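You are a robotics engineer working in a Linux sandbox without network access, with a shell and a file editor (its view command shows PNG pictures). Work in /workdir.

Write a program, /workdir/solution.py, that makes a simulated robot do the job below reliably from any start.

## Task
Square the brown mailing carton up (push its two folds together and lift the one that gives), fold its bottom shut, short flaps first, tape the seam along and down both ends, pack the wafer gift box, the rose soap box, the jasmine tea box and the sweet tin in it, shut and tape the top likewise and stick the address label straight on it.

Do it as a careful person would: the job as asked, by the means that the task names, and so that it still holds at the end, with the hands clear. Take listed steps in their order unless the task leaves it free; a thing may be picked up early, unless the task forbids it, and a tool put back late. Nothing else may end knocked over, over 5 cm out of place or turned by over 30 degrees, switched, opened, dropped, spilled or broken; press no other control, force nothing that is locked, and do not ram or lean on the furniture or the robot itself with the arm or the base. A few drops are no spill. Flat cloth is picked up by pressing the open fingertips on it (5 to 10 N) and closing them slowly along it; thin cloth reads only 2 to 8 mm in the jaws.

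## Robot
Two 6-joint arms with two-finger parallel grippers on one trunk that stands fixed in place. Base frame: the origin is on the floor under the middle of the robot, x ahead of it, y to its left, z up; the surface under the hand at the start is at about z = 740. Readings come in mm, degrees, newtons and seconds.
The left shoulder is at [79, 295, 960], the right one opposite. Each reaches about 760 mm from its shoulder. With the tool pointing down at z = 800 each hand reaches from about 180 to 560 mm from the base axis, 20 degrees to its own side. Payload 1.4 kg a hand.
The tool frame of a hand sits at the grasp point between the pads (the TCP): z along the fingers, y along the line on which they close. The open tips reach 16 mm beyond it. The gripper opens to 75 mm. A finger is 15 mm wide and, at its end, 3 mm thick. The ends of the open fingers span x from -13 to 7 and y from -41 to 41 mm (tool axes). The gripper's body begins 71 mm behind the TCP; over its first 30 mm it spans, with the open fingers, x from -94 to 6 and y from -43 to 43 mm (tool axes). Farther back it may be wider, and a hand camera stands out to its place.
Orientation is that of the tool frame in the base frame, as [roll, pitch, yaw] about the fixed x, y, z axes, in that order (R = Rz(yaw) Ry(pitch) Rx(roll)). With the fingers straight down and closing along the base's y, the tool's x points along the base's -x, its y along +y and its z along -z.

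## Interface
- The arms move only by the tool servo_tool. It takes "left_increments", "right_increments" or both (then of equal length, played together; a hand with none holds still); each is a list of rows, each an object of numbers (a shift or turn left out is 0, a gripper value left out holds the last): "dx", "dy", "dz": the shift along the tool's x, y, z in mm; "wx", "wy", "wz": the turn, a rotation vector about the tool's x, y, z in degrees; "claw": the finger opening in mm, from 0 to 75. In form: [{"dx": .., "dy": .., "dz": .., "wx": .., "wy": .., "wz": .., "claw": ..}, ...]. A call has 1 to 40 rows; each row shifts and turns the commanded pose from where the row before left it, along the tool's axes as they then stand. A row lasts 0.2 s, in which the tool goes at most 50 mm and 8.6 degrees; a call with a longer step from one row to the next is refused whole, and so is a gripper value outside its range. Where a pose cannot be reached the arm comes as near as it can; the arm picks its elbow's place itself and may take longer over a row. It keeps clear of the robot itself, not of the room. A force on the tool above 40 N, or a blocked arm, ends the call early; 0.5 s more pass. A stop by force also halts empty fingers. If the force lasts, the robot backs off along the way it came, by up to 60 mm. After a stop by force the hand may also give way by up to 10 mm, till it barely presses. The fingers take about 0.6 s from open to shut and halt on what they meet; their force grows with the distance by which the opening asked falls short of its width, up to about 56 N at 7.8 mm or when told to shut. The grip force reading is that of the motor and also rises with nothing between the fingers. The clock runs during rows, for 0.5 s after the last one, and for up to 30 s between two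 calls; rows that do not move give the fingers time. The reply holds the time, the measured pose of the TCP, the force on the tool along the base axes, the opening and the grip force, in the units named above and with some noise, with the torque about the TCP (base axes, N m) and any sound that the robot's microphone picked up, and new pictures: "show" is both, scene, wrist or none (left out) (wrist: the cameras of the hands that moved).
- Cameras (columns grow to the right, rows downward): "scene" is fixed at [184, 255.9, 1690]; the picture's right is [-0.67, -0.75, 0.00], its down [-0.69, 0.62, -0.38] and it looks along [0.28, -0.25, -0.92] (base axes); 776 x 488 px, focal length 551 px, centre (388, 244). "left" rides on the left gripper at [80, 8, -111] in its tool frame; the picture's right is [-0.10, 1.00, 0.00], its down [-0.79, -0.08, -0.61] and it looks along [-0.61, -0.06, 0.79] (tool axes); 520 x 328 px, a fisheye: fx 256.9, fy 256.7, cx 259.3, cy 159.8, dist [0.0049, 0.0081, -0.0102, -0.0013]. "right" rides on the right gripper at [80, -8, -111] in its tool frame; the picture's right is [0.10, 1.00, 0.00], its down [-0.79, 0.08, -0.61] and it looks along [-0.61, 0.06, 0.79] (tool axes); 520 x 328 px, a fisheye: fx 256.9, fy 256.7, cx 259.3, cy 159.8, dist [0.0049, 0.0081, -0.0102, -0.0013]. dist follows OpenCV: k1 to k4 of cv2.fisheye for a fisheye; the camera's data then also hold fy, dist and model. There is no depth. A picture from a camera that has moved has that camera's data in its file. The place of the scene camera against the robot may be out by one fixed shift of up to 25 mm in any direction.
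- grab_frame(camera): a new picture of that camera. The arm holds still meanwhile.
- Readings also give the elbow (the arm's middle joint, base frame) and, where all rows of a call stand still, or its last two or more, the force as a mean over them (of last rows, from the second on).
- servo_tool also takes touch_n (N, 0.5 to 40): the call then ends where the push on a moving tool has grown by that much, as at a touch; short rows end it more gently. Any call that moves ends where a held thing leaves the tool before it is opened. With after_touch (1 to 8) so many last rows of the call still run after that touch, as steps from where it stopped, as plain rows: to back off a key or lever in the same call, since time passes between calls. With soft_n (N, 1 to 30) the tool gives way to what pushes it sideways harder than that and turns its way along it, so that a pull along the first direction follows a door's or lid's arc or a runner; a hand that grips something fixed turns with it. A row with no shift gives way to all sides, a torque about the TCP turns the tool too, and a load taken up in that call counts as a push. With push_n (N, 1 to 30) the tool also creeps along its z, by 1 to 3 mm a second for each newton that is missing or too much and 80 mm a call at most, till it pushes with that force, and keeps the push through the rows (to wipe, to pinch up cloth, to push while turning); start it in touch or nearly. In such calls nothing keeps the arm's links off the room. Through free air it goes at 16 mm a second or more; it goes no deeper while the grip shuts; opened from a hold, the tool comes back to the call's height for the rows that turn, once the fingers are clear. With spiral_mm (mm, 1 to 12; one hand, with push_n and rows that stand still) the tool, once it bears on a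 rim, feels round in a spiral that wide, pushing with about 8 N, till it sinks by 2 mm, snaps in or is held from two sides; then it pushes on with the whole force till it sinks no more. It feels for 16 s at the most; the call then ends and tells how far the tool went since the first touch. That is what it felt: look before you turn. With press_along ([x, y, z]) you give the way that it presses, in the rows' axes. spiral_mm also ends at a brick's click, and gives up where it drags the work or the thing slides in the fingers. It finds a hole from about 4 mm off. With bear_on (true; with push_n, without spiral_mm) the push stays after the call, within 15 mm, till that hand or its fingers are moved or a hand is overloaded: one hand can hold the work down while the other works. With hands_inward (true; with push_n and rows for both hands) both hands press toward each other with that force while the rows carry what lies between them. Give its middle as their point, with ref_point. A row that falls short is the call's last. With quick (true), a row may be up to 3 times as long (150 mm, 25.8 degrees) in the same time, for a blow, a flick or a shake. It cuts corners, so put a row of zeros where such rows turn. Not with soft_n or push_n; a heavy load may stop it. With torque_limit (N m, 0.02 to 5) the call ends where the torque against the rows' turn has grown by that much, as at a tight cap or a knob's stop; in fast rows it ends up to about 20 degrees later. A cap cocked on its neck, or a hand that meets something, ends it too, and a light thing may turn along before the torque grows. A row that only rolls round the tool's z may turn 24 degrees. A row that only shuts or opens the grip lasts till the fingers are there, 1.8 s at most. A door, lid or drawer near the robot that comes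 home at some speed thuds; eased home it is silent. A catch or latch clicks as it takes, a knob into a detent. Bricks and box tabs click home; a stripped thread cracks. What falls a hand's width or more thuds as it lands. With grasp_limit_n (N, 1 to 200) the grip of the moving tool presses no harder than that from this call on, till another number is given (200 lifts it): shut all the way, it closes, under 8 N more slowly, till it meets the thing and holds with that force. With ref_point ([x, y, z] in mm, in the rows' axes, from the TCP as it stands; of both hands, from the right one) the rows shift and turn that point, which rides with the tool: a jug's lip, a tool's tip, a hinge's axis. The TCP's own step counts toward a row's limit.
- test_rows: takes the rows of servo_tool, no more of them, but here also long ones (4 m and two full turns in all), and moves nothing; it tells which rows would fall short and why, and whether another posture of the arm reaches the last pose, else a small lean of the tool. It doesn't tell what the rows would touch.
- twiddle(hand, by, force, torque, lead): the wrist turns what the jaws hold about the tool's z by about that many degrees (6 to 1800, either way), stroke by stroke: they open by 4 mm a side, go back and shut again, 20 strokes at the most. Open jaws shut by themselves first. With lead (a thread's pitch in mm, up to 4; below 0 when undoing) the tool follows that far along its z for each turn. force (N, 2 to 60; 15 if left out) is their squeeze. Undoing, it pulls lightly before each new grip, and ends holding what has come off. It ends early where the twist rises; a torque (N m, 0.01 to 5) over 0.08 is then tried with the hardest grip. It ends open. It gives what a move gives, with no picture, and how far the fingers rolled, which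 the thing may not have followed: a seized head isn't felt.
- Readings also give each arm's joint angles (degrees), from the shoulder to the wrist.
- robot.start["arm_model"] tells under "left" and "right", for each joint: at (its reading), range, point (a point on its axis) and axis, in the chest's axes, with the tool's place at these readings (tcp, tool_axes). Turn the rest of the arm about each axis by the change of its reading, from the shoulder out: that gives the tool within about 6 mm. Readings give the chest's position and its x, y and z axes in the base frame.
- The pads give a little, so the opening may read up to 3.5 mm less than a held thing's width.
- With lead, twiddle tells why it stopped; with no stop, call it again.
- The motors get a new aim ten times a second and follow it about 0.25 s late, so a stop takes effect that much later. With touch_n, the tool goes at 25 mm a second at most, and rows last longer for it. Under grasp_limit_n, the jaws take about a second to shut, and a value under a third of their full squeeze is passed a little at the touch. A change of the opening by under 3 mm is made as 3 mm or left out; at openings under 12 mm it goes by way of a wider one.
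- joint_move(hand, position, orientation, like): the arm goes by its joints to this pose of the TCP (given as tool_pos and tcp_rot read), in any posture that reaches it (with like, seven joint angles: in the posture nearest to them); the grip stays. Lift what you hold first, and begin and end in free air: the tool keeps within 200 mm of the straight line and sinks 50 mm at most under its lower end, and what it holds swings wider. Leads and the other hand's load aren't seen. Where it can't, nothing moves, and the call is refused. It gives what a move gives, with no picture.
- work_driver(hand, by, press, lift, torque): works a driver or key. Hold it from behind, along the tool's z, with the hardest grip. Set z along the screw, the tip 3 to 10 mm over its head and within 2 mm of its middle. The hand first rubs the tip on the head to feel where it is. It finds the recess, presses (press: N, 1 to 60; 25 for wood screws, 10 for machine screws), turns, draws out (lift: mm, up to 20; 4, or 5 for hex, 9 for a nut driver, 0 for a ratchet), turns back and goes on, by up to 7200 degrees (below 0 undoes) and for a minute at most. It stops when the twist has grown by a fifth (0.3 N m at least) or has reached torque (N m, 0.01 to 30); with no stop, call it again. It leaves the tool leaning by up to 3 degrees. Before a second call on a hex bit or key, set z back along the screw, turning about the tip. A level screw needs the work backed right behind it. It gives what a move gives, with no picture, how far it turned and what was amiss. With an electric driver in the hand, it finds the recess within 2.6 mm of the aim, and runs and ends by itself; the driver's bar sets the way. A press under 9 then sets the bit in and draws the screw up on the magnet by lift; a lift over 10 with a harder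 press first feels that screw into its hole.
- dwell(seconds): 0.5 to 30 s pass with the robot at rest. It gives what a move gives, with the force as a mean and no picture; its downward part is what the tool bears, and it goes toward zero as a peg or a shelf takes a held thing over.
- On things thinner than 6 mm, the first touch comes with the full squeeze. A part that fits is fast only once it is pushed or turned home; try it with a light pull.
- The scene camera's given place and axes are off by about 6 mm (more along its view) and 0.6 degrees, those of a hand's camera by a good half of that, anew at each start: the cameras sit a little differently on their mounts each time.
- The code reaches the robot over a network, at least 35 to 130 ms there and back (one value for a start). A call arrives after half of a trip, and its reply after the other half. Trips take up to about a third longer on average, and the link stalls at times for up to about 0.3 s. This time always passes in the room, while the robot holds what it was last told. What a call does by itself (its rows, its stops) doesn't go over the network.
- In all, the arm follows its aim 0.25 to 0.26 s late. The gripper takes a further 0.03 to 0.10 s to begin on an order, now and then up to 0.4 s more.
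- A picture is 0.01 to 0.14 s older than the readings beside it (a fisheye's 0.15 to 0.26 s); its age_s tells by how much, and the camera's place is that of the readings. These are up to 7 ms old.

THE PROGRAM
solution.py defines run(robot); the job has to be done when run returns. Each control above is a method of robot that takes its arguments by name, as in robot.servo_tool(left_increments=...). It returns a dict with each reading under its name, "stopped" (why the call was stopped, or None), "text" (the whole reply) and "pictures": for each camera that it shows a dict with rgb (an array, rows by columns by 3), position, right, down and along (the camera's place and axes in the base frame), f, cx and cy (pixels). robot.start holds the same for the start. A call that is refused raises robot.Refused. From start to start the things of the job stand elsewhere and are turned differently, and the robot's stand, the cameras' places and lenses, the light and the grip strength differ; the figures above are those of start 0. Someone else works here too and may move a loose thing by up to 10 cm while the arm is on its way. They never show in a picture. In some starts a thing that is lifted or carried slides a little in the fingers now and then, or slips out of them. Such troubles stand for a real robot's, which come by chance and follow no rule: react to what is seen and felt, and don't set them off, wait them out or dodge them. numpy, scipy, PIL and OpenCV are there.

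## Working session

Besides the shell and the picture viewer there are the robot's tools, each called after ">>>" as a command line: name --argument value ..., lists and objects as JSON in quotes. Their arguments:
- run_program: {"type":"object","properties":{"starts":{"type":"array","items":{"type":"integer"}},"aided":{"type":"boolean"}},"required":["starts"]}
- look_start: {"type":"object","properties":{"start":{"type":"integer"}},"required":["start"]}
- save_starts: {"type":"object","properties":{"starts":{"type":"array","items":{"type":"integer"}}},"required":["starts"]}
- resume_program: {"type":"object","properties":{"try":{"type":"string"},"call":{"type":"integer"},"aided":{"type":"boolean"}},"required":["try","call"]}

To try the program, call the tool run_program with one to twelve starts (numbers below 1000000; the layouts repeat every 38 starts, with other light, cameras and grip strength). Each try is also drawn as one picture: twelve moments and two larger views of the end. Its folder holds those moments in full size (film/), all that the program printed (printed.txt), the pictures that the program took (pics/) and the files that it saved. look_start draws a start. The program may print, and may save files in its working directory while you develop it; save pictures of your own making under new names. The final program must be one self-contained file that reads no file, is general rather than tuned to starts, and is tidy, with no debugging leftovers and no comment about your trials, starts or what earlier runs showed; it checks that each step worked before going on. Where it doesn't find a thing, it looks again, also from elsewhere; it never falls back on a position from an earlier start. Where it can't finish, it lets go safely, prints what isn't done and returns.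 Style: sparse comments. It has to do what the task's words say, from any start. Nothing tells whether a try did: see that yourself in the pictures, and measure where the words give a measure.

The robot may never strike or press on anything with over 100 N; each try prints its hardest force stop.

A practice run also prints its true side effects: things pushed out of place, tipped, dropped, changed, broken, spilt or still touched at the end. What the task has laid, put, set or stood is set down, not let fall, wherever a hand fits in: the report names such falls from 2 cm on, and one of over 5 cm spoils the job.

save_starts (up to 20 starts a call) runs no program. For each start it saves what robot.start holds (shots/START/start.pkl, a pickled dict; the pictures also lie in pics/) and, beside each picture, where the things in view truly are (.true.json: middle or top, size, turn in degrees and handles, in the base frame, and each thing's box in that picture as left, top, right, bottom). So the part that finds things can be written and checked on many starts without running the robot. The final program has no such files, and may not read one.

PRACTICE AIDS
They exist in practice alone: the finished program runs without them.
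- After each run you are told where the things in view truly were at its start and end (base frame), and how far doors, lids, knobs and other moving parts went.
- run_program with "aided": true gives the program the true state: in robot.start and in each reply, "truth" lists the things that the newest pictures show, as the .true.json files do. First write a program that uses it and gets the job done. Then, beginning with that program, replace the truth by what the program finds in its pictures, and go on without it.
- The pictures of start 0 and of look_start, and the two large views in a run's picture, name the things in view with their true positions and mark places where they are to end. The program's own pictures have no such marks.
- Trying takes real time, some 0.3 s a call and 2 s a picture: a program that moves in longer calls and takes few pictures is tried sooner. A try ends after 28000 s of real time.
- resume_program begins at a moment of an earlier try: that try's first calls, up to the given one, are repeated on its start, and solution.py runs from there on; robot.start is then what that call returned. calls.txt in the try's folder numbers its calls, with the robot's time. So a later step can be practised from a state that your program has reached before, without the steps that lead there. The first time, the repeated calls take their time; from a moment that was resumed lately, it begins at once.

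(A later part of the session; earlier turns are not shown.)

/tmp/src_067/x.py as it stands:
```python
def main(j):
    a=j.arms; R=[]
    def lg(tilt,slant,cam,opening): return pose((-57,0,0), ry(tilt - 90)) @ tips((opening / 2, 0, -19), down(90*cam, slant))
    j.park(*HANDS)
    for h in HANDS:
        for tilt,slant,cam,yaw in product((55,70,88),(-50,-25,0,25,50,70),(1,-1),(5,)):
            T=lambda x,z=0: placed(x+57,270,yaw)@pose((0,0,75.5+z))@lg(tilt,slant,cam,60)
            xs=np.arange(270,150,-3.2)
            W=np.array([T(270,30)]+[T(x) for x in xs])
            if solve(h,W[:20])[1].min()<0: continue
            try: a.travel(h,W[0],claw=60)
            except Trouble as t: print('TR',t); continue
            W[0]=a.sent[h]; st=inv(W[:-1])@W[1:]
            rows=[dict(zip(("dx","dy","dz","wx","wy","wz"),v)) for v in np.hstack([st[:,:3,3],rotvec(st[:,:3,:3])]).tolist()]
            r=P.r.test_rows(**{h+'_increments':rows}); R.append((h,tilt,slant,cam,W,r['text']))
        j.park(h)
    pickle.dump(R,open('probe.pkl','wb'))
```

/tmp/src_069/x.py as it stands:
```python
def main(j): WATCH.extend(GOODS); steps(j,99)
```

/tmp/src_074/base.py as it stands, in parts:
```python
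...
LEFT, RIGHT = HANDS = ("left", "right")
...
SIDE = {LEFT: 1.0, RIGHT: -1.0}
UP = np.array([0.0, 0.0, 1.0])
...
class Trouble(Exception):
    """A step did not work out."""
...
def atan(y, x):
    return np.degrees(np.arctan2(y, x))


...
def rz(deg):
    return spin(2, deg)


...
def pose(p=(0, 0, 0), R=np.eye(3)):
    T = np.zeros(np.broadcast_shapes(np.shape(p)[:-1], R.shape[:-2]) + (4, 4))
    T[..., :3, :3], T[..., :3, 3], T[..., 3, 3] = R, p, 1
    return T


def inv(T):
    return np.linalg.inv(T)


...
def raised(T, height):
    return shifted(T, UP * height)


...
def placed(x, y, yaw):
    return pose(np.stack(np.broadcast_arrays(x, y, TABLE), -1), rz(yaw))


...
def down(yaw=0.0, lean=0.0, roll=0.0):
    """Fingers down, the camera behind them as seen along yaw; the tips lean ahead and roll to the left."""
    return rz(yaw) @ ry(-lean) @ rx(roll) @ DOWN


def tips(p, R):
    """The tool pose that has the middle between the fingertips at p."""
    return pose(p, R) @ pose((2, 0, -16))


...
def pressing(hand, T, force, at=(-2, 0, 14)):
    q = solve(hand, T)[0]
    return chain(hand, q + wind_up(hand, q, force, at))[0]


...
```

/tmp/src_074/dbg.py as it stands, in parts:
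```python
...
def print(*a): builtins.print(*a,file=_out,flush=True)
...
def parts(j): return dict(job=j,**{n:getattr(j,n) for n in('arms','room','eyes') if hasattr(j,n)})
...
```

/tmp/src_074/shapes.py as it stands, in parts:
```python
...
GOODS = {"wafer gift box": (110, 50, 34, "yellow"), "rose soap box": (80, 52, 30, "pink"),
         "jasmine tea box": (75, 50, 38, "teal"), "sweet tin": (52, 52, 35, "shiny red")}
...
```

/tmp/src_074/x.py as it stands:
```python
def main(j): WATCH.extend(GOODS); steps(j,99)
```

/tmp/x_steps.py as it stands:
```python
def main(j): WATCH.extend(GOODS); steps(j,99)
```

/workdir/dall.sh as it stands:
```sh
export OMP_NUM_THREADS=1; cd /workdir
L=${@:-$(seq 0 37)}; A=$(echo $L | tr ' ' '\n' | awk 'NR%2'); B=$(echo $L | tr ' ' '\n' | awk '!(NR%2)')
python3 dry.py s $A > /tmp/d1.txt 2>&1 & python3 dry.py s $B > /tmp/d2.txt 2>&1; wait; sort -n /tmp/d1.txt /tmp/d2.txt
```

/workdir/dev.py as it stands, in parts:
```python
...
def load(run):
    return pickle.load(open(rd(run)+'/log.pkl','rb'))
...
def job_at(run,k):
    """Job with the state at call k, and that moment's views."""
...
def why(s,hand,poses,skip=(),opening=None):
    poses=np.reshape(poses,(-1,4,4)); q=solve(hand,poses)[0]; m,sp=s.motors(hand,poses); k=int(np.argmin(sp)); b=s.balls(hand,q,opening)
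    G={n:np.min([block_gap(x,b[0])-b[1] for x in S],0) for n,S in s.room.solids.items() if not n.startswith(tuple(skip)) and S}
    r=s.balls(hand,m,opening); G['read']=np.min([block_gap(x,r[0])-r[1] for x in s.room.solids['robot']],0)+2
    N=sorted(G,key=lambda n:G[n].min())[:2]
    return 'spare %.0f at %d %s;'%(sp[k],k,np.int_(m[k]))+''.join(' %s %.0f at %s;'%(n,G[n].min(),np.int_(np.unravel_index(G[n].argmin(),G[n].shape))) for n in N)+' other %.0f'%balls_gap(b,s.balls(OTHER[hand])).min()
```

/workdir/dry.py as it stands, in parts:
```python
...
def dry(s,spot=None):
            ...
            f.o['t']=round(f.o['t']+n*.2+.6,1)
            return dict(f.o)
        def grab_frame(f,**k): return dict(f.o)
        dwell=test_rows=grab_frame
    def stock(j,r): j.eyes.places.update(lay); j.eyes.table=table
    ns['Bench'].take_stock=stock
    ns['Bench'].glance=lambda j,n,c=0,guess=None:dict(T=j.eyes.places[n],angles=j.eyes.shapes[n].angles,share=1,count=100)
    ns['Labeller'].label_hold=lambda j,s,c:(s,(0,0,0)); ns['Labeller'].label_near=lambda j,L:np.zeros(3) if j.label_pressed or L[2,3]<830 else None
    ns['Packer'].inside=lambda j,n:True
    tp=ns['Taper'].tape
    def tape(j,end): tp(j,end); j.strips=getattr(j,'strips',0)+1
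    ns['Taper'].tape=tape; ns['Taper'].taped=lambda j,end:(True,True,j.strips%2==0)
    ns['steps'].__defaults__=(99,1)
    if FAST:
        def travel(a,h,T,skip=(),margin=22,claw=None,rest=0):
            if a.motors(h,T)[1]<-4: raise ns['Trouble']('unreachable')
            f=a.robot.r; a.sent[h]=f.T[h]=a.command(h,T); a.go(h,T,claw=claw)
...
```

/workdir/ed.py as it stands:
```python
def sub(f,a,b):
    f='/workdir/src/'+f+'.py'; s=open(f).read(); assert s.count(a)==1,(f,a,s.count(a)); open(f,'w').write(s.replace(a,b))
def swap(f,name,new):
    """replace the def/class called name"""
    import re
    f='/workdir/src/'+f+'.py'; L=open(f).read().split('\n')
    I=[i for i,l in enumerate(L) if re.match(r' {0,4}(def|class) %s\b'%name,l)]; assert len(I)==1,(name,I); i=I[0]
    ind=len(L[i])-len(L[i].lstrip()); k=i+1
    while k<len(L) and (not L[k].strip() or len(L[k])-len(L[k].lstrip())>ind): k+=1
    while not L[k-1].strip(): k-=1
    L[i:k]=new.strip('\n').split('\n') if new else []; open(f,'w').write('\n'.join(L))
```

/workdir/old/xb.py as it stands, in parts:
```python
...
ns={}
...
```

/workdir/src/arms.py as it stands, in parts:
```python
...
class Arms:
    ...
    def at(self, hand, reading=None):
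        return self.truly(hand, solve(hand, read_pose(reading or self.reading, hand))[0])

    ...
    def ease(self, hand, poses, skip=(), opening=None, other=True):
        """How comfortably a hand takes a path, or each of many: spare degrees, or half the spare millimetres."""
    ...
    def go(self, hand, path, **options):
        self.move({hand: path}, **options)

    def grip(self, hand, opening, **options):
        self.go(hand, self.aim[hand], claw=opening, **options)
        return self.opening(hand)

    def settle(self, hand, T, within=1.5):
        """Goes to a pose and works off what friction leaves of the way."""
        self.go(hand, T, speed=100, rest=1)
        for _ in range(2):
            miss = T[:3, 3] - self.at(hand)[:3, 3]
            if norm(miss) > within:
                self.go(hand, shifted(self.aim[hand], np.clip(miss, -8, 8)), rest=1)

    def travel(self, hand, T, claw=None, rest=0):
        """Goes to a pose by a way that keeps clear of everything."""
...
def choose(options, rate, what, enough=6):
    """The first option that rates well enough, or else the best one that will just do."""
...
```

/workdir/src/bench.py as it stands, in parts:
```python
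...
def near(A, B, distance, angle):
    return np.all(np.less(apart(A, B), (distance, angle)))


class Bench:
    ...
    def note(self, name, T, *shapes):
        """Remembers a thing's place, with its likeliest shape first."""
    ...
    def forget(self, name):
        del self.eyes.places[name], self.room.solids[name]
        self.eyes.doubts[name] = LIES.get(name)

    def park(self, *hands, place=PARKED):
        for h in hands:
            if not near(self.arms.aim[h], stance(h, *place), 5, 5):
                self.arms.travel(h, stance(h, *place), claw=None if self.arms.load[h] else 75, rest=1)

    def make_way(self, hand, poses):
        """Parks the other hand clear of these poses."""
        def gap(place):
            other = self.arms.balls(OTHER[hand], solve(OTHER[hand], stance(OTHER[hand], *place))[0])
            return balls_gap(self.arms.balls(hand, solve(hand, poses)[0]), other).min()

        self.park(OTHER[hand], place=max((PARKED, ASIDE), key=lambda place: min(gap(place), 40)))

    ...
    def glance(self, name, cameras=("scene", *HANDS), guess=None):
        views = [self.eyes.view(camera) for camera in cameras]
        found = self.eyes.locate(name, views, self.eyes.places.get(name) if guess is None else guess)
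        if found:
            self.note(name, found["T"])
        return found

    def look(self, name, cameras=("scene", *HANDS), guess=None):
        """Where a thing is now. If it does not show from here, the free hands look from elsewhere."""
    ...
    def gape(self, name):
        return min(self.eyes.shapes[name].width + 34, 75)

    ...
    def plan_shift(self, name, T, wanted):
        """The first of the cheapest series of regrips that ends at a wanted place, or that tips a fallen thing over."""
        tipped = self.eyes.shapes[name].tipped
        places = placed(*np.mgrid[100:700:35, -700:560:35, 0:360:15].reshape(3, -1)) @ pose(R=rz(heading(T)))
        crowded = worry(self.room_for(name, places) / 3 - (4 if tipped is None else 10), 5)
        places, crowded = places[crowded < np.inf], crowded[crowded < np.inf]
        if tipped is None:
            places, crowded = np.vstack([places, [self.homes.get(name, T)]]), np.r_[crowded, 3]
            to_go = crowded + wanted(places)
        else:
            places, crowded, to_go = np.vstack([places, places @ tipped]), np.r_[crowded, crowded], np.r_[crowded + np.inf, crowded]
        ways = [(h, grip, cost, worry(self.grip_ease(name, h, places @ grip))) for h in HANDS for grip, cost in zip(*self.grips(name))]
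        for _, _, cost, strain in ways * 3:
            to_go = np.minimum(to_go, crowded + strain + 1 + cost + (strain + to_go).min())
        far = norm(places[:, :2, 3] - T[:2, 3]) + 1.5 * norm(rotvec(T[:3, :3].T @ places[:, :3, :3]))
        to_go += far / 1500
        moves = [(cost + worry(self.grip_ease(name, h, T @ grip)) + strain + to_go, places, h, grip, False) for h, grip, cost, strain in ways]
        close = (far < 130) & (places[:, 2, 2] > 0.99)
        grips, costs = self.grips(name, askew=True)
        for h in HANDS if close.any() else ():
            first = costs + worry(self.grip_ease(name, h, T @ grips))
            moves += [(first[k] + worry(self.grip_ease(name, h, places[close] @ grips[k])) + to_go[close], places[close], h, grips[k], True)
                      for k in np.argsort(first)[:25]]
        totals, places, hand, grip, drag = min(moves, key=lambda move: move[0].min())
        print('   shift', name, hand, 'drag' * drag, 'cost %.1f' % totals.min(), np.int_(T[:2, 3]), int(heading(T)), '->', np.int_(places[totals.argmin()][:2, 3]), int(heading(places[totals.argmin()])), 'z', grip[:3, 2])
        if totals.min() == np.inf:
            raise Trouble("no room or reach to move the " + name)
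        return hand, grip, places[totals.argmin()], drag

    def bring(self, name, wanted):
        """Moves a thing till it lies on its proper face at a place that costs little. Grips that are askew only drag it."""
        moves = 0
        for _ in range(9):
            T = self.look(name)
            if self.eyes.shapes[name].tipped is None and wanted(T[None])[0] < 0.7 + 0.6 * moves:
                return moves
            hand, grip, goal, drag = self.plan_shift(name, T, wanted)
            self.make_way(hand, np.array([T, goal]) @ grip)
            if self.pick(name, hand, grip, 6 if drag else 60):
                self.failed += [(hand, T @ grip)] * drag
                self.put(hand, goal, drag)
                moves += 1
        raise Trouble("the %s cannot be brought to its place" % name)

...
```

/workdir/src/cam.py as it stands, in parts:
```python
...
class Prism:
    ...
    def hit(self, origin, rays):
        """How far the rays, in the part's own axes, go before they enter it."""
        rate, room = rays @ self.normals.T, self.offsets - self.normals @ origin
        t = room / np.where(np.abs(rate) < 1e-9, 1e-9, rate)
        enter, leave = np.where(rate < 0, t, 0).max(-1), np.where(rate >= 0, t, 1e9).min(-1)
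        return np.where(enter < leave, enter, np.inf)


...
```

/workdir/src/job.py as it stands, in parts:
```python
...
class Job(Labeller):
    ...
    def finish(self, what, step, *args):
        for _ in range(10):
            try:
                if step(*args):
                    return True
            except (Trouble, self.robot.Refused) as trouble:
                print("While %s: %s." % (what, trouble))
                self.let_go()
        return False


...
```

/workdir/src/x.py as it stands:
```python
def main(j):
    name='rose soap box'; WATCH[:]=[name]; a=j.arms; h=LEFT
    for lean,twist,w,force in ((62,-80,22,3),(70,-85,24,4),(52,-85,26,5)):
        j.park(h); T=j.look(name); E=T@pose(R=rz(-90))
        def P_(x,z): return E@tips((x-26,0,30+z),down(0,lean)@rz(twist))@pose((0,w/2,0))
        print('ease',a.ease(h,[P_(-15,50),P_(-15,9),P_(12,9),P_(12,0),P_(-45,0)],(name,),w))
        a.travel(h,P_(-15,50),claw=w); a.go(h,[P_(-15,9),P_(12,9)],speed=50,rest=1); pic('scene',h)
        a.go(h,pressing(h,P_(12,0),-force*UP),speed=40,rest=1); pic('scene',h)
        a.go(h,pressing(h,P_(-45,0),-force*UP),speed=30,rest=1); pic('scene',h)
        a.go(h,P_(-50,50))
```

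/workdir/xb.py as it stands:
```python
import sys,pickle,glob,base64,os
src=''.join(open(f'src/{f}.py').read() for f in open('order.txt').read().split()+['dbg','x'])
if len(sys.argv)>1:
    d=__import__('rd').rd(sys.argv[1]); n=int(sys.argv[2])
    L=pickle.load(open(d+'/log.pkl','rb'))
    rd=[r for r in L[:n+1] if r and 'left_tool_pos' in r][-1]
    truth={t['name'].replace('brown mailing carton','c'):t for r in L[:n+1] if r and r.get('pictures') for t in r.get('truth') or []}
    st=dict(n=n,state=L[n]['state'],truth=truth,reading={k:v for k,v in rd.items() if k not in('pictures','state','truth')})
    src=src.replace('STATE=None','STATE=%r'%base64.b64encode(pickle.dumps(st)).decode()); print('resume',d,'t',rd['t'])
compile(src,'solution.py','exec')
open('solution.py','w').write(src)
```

>>> resume_program --try "071_start7" --call 325 --aided true

```text
start 7: the program ran to its end; ended at 632 s after 44 calls; force stops 0; side effects: none; picture: runs/075_start7/film.png
truly, at the start (base frame, mm): wafer gift box middle [737.0, 199.0, 757.0], turned -147.0 degrees; brown mailing carton inside top [350.0, -40.0, 818.0], turned -98.0 degrees; rose soap box middle [740.0, 75.0, 755.0], turned 64.0 degrees; jasmine tea box middle [661.0, 4.0, 759.0], turned -11.0 degrees; sweet tin middle [584.0, -119.0, 757.0], turned -170.0 degrees; address label middle [375.0, 191.0, 815.0], turned -119.0 degrees; brown mailing carton back bottom flap middle [285.0, -182.0, 751.0], turned to 0.0 degrees (shut 90.0, open 0.0); brown mailing carton back wall middle [372.0, -195.0, 751.0], turned to 178.0 degrees (shut 90.0, open 0.0); brown mailing carton front bottom flap middle [306.0, -34.0, 742.0], turned to 0.0 degrees (shut 90.0, open 0.0); brown mailing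 carton left bottom flap middle [314.0, -4.0, 748.0], turned to 0.0 degrees (shut 90.0, open 0.0); brown mailing carton left wall middle [398.0, -16.0, 748.0], turned to 2.0 degrees (shut 90.0, open 0.0); brown mailing carton back top flap middle [460.0, -207.0, 751.0], turned to 0.0 degrees (shut 90.0, open 0.0); brown mailing carton front top flap middle [482.0, -59.0, 742.0], turned to 0.0 degrees (shut 90.0, open 0.0); brown mailing carton left top flap middle [482.0, -29.0, 748.0], turned to 0.0 degrees (shut 90.0, open 0.0); label feeder middle [398.0, 178.0, 777.0], turned -119.0 degrees; red tape gun middle [395.0, -455.0, 769.0], turned -5.0 degrees
truly, at the end (base frame, mm): brown mailing carton middle [347.0, -117.0, 792.0], turned 119.0 degrees; wafer gift box middle [421.0, -22.0, 764.0], turned 120.0 degrees; brown mailing carton inside top [414.0, -80.0, 748.0], turned 119.0 degrees; rose soap box middle [656.0, 110.0, 755.0], turned 51.0 degrees; jasmine tea box middle [661.0, 4.0, 759.0], turned -11.0 degrees; sweet tin middle [581.0, -207.0, 757.0], turned -170.0 degrees; address label middle [375.0, 191.0, 815.0], turned -119.0 degrees; brown mailing carton back wall middle [479.0, -39.0, 792.0], turned to 91.3 degrees (shut 90.0, open 0.0); label feeder middle [398.0, 178.0, 777.0], turned -119.0 degrees; brown mailing carton back top flap middle [481.0, -38.0, 881.0], turned to -3.5 degrees (shut 90.0, open 0.0); red tape gun middle [435.0, -449.0, 769.0], turned 41.0 degrees; brown mailing carton back bottom flap middle [446.0, -58.0, 742.0], turned to 90.3 degrees (shut 90.0, open 0.0); brown mailing carton right wall middle [361.0, 15.0, 792.0], turned to 88.7 degrees (shut 90.0, open 0.0); brown mailing carton right bottom flap middle [380.0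, -18.0, 746.0], turned to 90.0 degrees (shut 90.0, open 0.0); brown mailing carton right top flap middle [361.0, 15.0, 877.0], turned to -0.0 degrees (shut 90.0, open 0.0); brown mailing carton left top flap middle [465.0, -171.0, 877.0], turned to 1.4 degrees (shut 90.0, open 0.0)
truly, parts that move: brown mailing carton back bottom flap turns from 90 (shut) to 0 (open) degrees: 0 at the start, -19.7 to 90.3 on the way, 90.3 at the end; brown mailing carton back wall turns from 90 (shut) to 0 (open) degrees: 178 at the start, 45 to 178 on the way, 91.3 at the end; brown mailing carton front bottom flap turns from 90 (shut) to 0 (open) degrees: 0 at the start, 0 to 90.3 on the way, 90.2 at the end; brown mailing carton left bottom flap turns from 90 (shut) to 0 (open) degrees: 0 at the start, -0.7 to 143.8 on the way, 90 at the end; brown mailing carton left wall turns from 90 (shut) to 0 (open) degrees: 2 at the start, 2 to 135 on the way, 88.7 at the end; brown mailing carton back top flap turns from 90 (shut) to 0 (open) degrees: 0 at the start, -18.1 to 2.4 on the way, -3.5 at the end; brown mailing carton front top flap turns from 90 (shut) to 0 (open) degrees: 0 at the start, 0 to 6.5 on the way, 1.2 at the end; brown mailing carton left top flap turns from 90 (shut) to 0 (open) degrees: 0 at the start, 0 to 6.2 on the way, 1.4 at the end
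```

```bash
cd /workdir && grep -v TEXT runs/075_start7/out.txt | sed 's/ T .*rose/ T rose/' | uniq | cut -c1-130
```

```text
    T rose soa [740  75 755] 64.0 0;
   rose soap box [(58, 0.98, 52, 0)] [745  70] 63 []
ease 3.239275287553369
#329 <module>/travel l t 591.0 [694 101 815] e [ 3  3 -3] F [-3.8  0.8  1.3] op 22.2
#330 _run_code/<module> l t 593.4 [720  89 773] e [ 4  3 -4] F [-2.9  0.2  1. ] op 22.2
    T rose soa [744  72 755] 61.0 0;
#333 _run_code/<module> l t 595.6 [718  89 763] e [19 -2 31] F [-2.5  1.2  4.2] op 22.6
    T rose soa [746  72 755] 61.0 0;
#336 _run_code/<module> l t 598.5 [672 111 762] e [23 -5 26] F [ 2.3 -1.5  1.9] op 22.6
    T rose soa [698  89 755] 58.0 0;
#339 _run_code/<module> l t 599.9 [666 114 811] e [ 5  0 -7] F [-0.4 -0.2 -2.1] op 22.2
#340 park/travel l t 603.3 [298 416 976] e [-2 -4 -4] F [ 1.4  1.5 -0.1] op 75.0
    T rose soa [695  90 755] 57.0 0;
   rose soap box [(60, 1.0, 46, 0), (24, 0.48, 28, 0)] [700  86] 56 []
ease 0.5163145416686348
#344 <module>/travel l t 606.9 [653 122 809] e [ 4  3 -5] F [-2.8  1.5  2.5] op 23.7
#345 _run_code/<module> l t 609.2 [677 106 769] e [ 5  2 -4] F [-2.3  0.7  1.5] op 23.7
    T rose soa [701  86 755] 55.0 0;
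#348 _run_code/<module> l t 611.6 [676 107 758] e [22 -3 36] F [-1.4  1.4  5. ] op 23.8
    T rose soa [703  85 755] 55.0 0;
#351 _run_code/<module> l t 614.5 [632 134 753] e [26 -6 26] F [ 3.  -1.3  2.1] op 23.4
    T rose soa [702  85 755] 55.0 0;
#354 _run_code/<module> l t 615.9 [626 139 806] e [ 6  1 -8] F [ 1.8 -0.5  0.6] op 23.7
#355 park/travel l t 619.3 [299 415 974] e [-1 -5 -6] F [ 0.   0.  -0.5] op 75.0
    T rose soa [702  85 755] 55.0 0;
   rose soap box [(59, 1.0, 50, 0)] [707  81] 55 []
ease 3.048983801361885
#359 <module>/travel l t 622.8 [659 119 815] e [ 2  2 -4] F [-6.   0.5  1.4] op 26.2
#360 _run_code/<module> l t 625.2 [682 103 778] e [ 4  3 -1] F [-1.8  0.   1.4] op 26.2
    T rose soa [702  85 755] 55.0 0;
#363 _run_code/<module> l t 627.7 [679 104 764] e [27 -6 41] F [-8.2  2.6  7.3] op 26.6
    T rose soa [704  84 755] 55.0 0;
#366 _run_code/<module> l t 630.6 [638 132 763] e [ 31 -10  35] F [ 3.5 -1.2  4.1] op 26.7
    T rose soa [662 108 755] 54.0 0;
#369 _run_code/<module> l t 632.0 [630 136 810] e [  2   0 -10] F [-2.8  0.2 -0.3] op 26.2
=== end at call 369
```

```bash
cd /workdir && export OMP_NUM_THREADS=1 && cat > /tmp/e.py <<'E'
from ed import *
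swap('bench','pick','''
    def hover(self, name, hand, above):
        """Goes to a pose in a thing's frame, and tells whether the thing is still there. In doubt, a look from afar decides."""
        planned, shape = self.eyes.places[name], self.eyes.shapes[name]

        def unmoved():
            return near(self.eyes.places[name], planned, 20, 10) and self.eyes.shapes[name] is shape

        self.arms.travel(hand, planned @ above, claw=75, rest=1)
        if not (self.glance(name, ("scene", hand)) and unmoved()):
            self.park(hand)
            self.look(name)
            if unmoved():
                self.arms.travel(hand, self.eyes.places[name] @ above)
        return unmoved()

    def pick(self, name, hand, grip, lift=60):
        """Takes a thing by a grip in its own frame, and tells whether that worked."""
        if not self.hover(name, hand, raised(grip, 70)):
            return False
        arms, T, shape = self.arms, self.eyes.places[name], self.eyes.shapes[name]
        self.failed.append((hand, T @ grip))
        arms.go(hand, raised(T @ grip, 42), claw=self.gape(name), speed=100)
        arms.settle(hand, T @ grip, 2.5)
        if near(arms.at(hand), T @ grip, 7, 6) and -5 < arms.grip(hand, 0, grasp_limit_n=shape.squeeze) - shape.width < 12:
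            arms.load[hand] = dict(shape.load(grip), name=name, taken=T)
            self.failed.pop()
            self.homes.setdefault(name, T)
            self.forget(name)
        else:
            arms.grip(hand, 75)
        arms.go(hand, raised(T @ grip, lift if arms.load[hand] else 70), speed=100)
        return bool(arms.load[hand])

    def draw_near(self, name):
        """Draws a good that lies too far out for a grip toward the arm, with one finger's pad on its top edge."""
        arms, T, shape = self.arms, self.eyes.places[name], self.eyes.shapes[name]
        hand = LEFT if T[1, 3] > 0 else RIGHT
        x, y = T[:2, 3] - (60, 300 * SIDE[hand])
        height = shape.corners[:, 2].max()
        opening = min(height - 8, 30)

        def way(style):
            skew, lean, twist = style
            line = placed(*T[:2, 3], atan(y, x) + skew) @ pose((-100, 0, height))
            local = inv(T @ shape.lie) @ raised(line, -10)
            edge = line @ pose((shape.parts[0].hit(local[:3, 3], local[:3, 0]), 0, 0))
            points = [(-15, 0, 50), (-15, 0, 9), (12, 0, 9), (12, 0, 0), (-45, 0, 0), (-50, 0, 50)]
            return edge @ tips(points, down(0, lean) @ rz(twist)) @ pose((0, -np.sign(twist) * opening / 2, 0))

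        eases = {style: arms.ease(hand, way(style), (name, "table"), opening, other=False)
                 for style in product((0, -15, 15), (54, 62), (-80, 80))}
        if name not in GOODS or np.hypot(x, y) < 650 or max(eases.values()) < -4:
            return False
        path = way(choose(eases, eases.get, "draw it near", 2))
        self.make_way(hand, path)
        if self.hover(name, hand, inv(T) @ raised(path[0], 45)):
            arms.go(hand, path[0], claw=opening, speed=60)
            arms.go(hand, [*path[1:3], *pressing(hand, path[3:5], -3.5 * UP)], speed=35)
            arms.go(hand, path[5])
        self.park(hand)
        return True
''')
sub('bench','''        if totals.min() == np.inf:
            raise Trouble("no room or reach to move the " + name)
        return hand, grip, places[totals.argmin()], drag
''','''        return totals.min(), hand, grip, places[totals.argmin()], drag
''')
sub('bench','''            hand, grip, goal, drag = self.plan_shift(name, T, wanted)
''','''            cost, hand, grip, goal, drag = self.plan_shift(name, T, wanted)
            if cost > 5 and self.draw_near(name):
                continue
            if cost == np.inf:
                raise Trouble("no room or reach to move the " + name)
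''')
E
python3 - < /tmp/e.py; cp /tmp/x_steps.py src/x.py; cat > /tmp/e.py <<'E'
from dev import *
j,V=job_at('71.7',328); name='rose soap box'; T=j.eyes.places[name]; hand=LEFT
E=placed(*T[:2,3],-18)
for lean in (54,62):
  for tw in (-80,80):
    for z,op in((95,75),(50,22),(0,22)):
        P=E@tips((-41 if z else -14,0,30+z),down(0,lean)@rz(tw))@pose((0,-np.sign(tw)*11,0))
        print(lean,tw,z,why(j.arms,hand,P,(name,) if z<60 else (),op))
E
python3 - < /tmp/e.py
```

```text
54 -80 95 spare 37 at 0 [-13  57  67   2  93 -78]; robot 33 at [ 0 35]; read 34 at [ 0 35]; other 463
54 -80 50 spare 37 at 0 [-13  62  68  -3  93 -78]; robot 30 at [ 0 35]; read 31 at [ 0 35]; other 477
54 -80 0 spare 18 at 0 [-13  76  52  -1  93 -78]; table 9 at [0 0]; robot 19 at [ 0 35]; other 490
54 80 95 spare 36 at 0 [-22  57  66   2  86  75]; robot 32 at [ 0 35]; read 33 at [ 0 35]; other 455
54 80 50 spare 38 at 0 [-22  62  68  -3  86  75]; robot 28 at [ 0 35]; read 29 at [ 0 35]; other 454
54 80 0 spare 18 at 0 [-22  76  51   0  86  75]; jasmine tea box 7 at [ 0 18]; table 9 at [ 0 11]; other 451
62 -80 95 spare 37 at 0 [-13  56  76 -14  93 -79]; robot 34 at [ 0 35]; read 35 at [ 0 35]; other 468
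62 -80 50 spare 37 at 0 [-13  62  76 -19  93 -79]; robot 29 at [ 0 35]; read 31 at [ 0 35]; other 483
62 -80 0 spare 28 at 0 [-13  76  60 -17  93 -79]; table 6 at [0 0]; robot 19 at [ 0 35]; other 490
62 80 95 spare 39 at 0 [-23  56  76 -13  85  76]; robot 33 at [ 0 35]; read 34 at [ 0 35]; other 455
62 80 50 spare 39 at 0 [-23  62  76 -19  85  76]; robot 28 at [ 0 35]; read 29 at [ 0 35]; other 453
62 80 0 spare 28 at 0 [-22  76  60 -17  85  76]; jasmine tea box -2 at [ 0 18]; table 6 at [ 0 11]; other 451
```

```bash
cd /workdir && export OMP_NUM_THREADS=1 && cat > /tmp/e.py <<'E'
from ed import *
sub('bench','''way(style), (name, "table"), opening''','''way(style), (name,), opening''')
sub('bench','''        if name not in GOODS or np.hypot(x, y) < 650''','''        if np.hypot(x, y) < 650''')
sub('bench','''if cost > 5 and self.draw_near(name)''','''if cost > 5 and name in GOODS and self.draw_near(name)''')
sub('job','except (Trouble, self.robot.Refused) as trouble','except (Trouble, self.robot.Refused, ValueError) as trouble')
E
python3 - < /tmp/e.py
python3 - <<'E'
s=open('/workdir/dry.py').read()
if 'draw_near' not in s:
    s=s.replace("    ns['Packer'].inside=","""    dn=ns['Bench'].draw_near
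    def draw(j,n):
        r=dn(j,n)
        if r:
            T=j.eyes.places[n]; j.note(n,ns['shifted'](T,-45*ns['unit'](T[:3,3]-(60,300*np.sign(T[1,3]),740)))); ns['print']('DRY drew',n)
        return r
    ns['Bench'].draw_near=draw
    ns['Packer'].inside=""")
    open('/workdir/dry.py','w').write(s)
E
python3 xb.py; FAST=1 sh dall.sh | cut -c1-330
```

```text
0 spot [410. -50.] steps 16 |
1 spot [410. -50.] steps 16 |
2 spot [410. -50.] steps 16 |
3 spot [ 380. -120.] steps 16 |   slide the carton -1.3 (40 (90 70 |  ease left -1: spare 14 at 0 [-46 63 48 50 110 0]; feeder -3 at [ 8 26 |
4 spot [410. -50.] steps 16 |
5 spot [410. -50.] steps 16 |
6 spot [410. -50.] steps 16 |
7 spot [410. -70.] steps 16 |  shift rose soap box left drag cost 8.2 [740 75] 64 -> [695 105] 18 z  | DRY drew rose soap box |  shift rose soap box left drag cost 6.7 [697 89] 64 -> [695 105] 4 z [ |
8 spot [410. -50.] steps 16 |   get at the folds -1.1 {'left': ( |  ease right -0: spare 31 at 2 [-2 27 98 56 52 -2]; gun -1 at [ 0 17];  |
9 spot [410. -60.] steps 16 |
10 spot [410. -50.] steps 16 |
11 spot [410. -50.] steps 16 |
12 spot [450. -90.] steps 16 |  shift jasmine tea box left drag cost 10.5 [675 2] -38 -> [695 105] -5 |
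13 spot [410. -50.] steps 16 |
14 spot [410. -50.] steps 16 |
15 spot [440. -40.] steps 16 |  shift rose soap box left drag cost 6.1 [696 52] 82 -> [695 70] 142 z  | DRY drew rose soap box |
16 spot [410. -50.] steps 16 |
17 spot [440. -30.] steps 16 |
18 spot [450. -50.] steps 16 |
19 spot [410. -50.] steps 16 |
20 spot [ 340. -170.] steps 16 |   stand the carton up 1.9 (20 35 5 |
21 spot [410. -70.] steps 16 |
22 spot [410. -50.] steps 16 |
23 spot [420. -60.] steps 16 |
24 spot [410. -50.] steps 16 |   get at the folds 0.6 {'left': (0 |
25 spot [410. -90.] steps 16 |
26 spot [410. -50.] steps 16 |
27 spot [410. -50.] steps 16 |
28 spot [410. -50.] steps 16 |   get at the folds 0.4 {'left': (0 |
29 spot [410. -50.] steps 16 |
30 spot [410. -50.] steps 16 |
31 spot [410. -50.] steps 16 |
32 spot [410. -50.] steps 16 |
33 spot [440. -50.] steps 16 |
34 spot [410. -50.] steps 16 |
35 spot [410. -50.] steps 16 |
36 spot [410. -50.] steps 16 |
37 spot [410. -60.] steps 16 |   take the label 1.9 (80 -30 -1 50 |
```

```bash
cd /workdir && export OMP_NUM_THREADS=1 && cat > /tmp/e.py <<'E'
from ed import *
swap('bench','draw_near','''
    def draw_near(self, name):
        """Draws a good that lies too far out for a grip toward an arm, with one finger's pad on its top edge."""
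        arms, T, shape = self.arms, self.eyes.places[name], self.eyes.shapes[name]
        out = {h: T[:2, 3] - (60, 300 * SIDE[h]) for h in HANDS}
        height = shape.corners[:, 2].max()
        opening = min(height - 8, 30)

        def way(hand, skew, lean, twist):
            line = placed(*T[:2, 3], atan(*out[hand][::-1]) + skew) @ pose((-100, 0, height))
            local = inv(T @ shape.lie) @ raised(line, -10)
            edge = line @ pose((shape.parts[0].hit(local[:3, 3], local[:3, 0]), 0, 0))
            points = [(-15, 0, 50), (-15, 0, 9), (12, 0, 9), (12, 0, 0), (-45, 0, 0), (-50, 0, 50)]
            return edge @ tips(points, down(0, lean) @ rz(twist)) @ pose((0, -np.sign(twist) * opening / 2, 0))

        eases = {style: arms.ease(style[0], way(*style), (name,), opening, other=False)
                 for style in product(HANDS, (0, -15, 15, -30, 30), (54, 62, 46), (-80, 80))}
        if min(map(norm, out.values())) < 650 or max(eases.values()) < -4:
            return False
        style = choose(eases, eases.get, "draw it near", 2)
        hand, path = style[0], way(*style)
        self.make_way(hand, path)
        if self.hover(name, hand, inv(T) @ raised(path[0], 45)):
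            arms.go(hand, path[0], claw=opening, speed=60)
            arms.go(hand, [*path[1:3], *pressing(hand, path[3:5], -3.5 * UP)], speed=35)
            arms.go(hand, path[5])
        self.park(hand)
        return True
''')
E
python3 - < /tmp/e.py; python3 xb.py; sh dall.sh 7 12 15 20 | cut -c1-330; rm -rf /tmp/src_076; cp -r src /tmp/src_076
```

```text
7 spot [410. -70.] steps 16 |  shift rose soap box left drag cost 8.2 [740 75] 64 -> [695 105] 18 z  | DRY drew rose soap box |  shift rose soap box left drag cost 6.7 [697 89] 64 -> [695 105] 4 z [ |
12 spot [450. -90.] steps 16 |  shift jasmine tea box left drag cost 10.5 [675 2] -38 -> [695 105] -5 |
15 spot [440. -40.] steps 16 |  shift rose soap box left drag cost 6.1 [696 52] 82 -> [695 70] 142 z  | DRY drew rose soap box |
20 spot [ 340. -170.] steps 16 |   stand the carton up 1.9 (20 35 5 |
```

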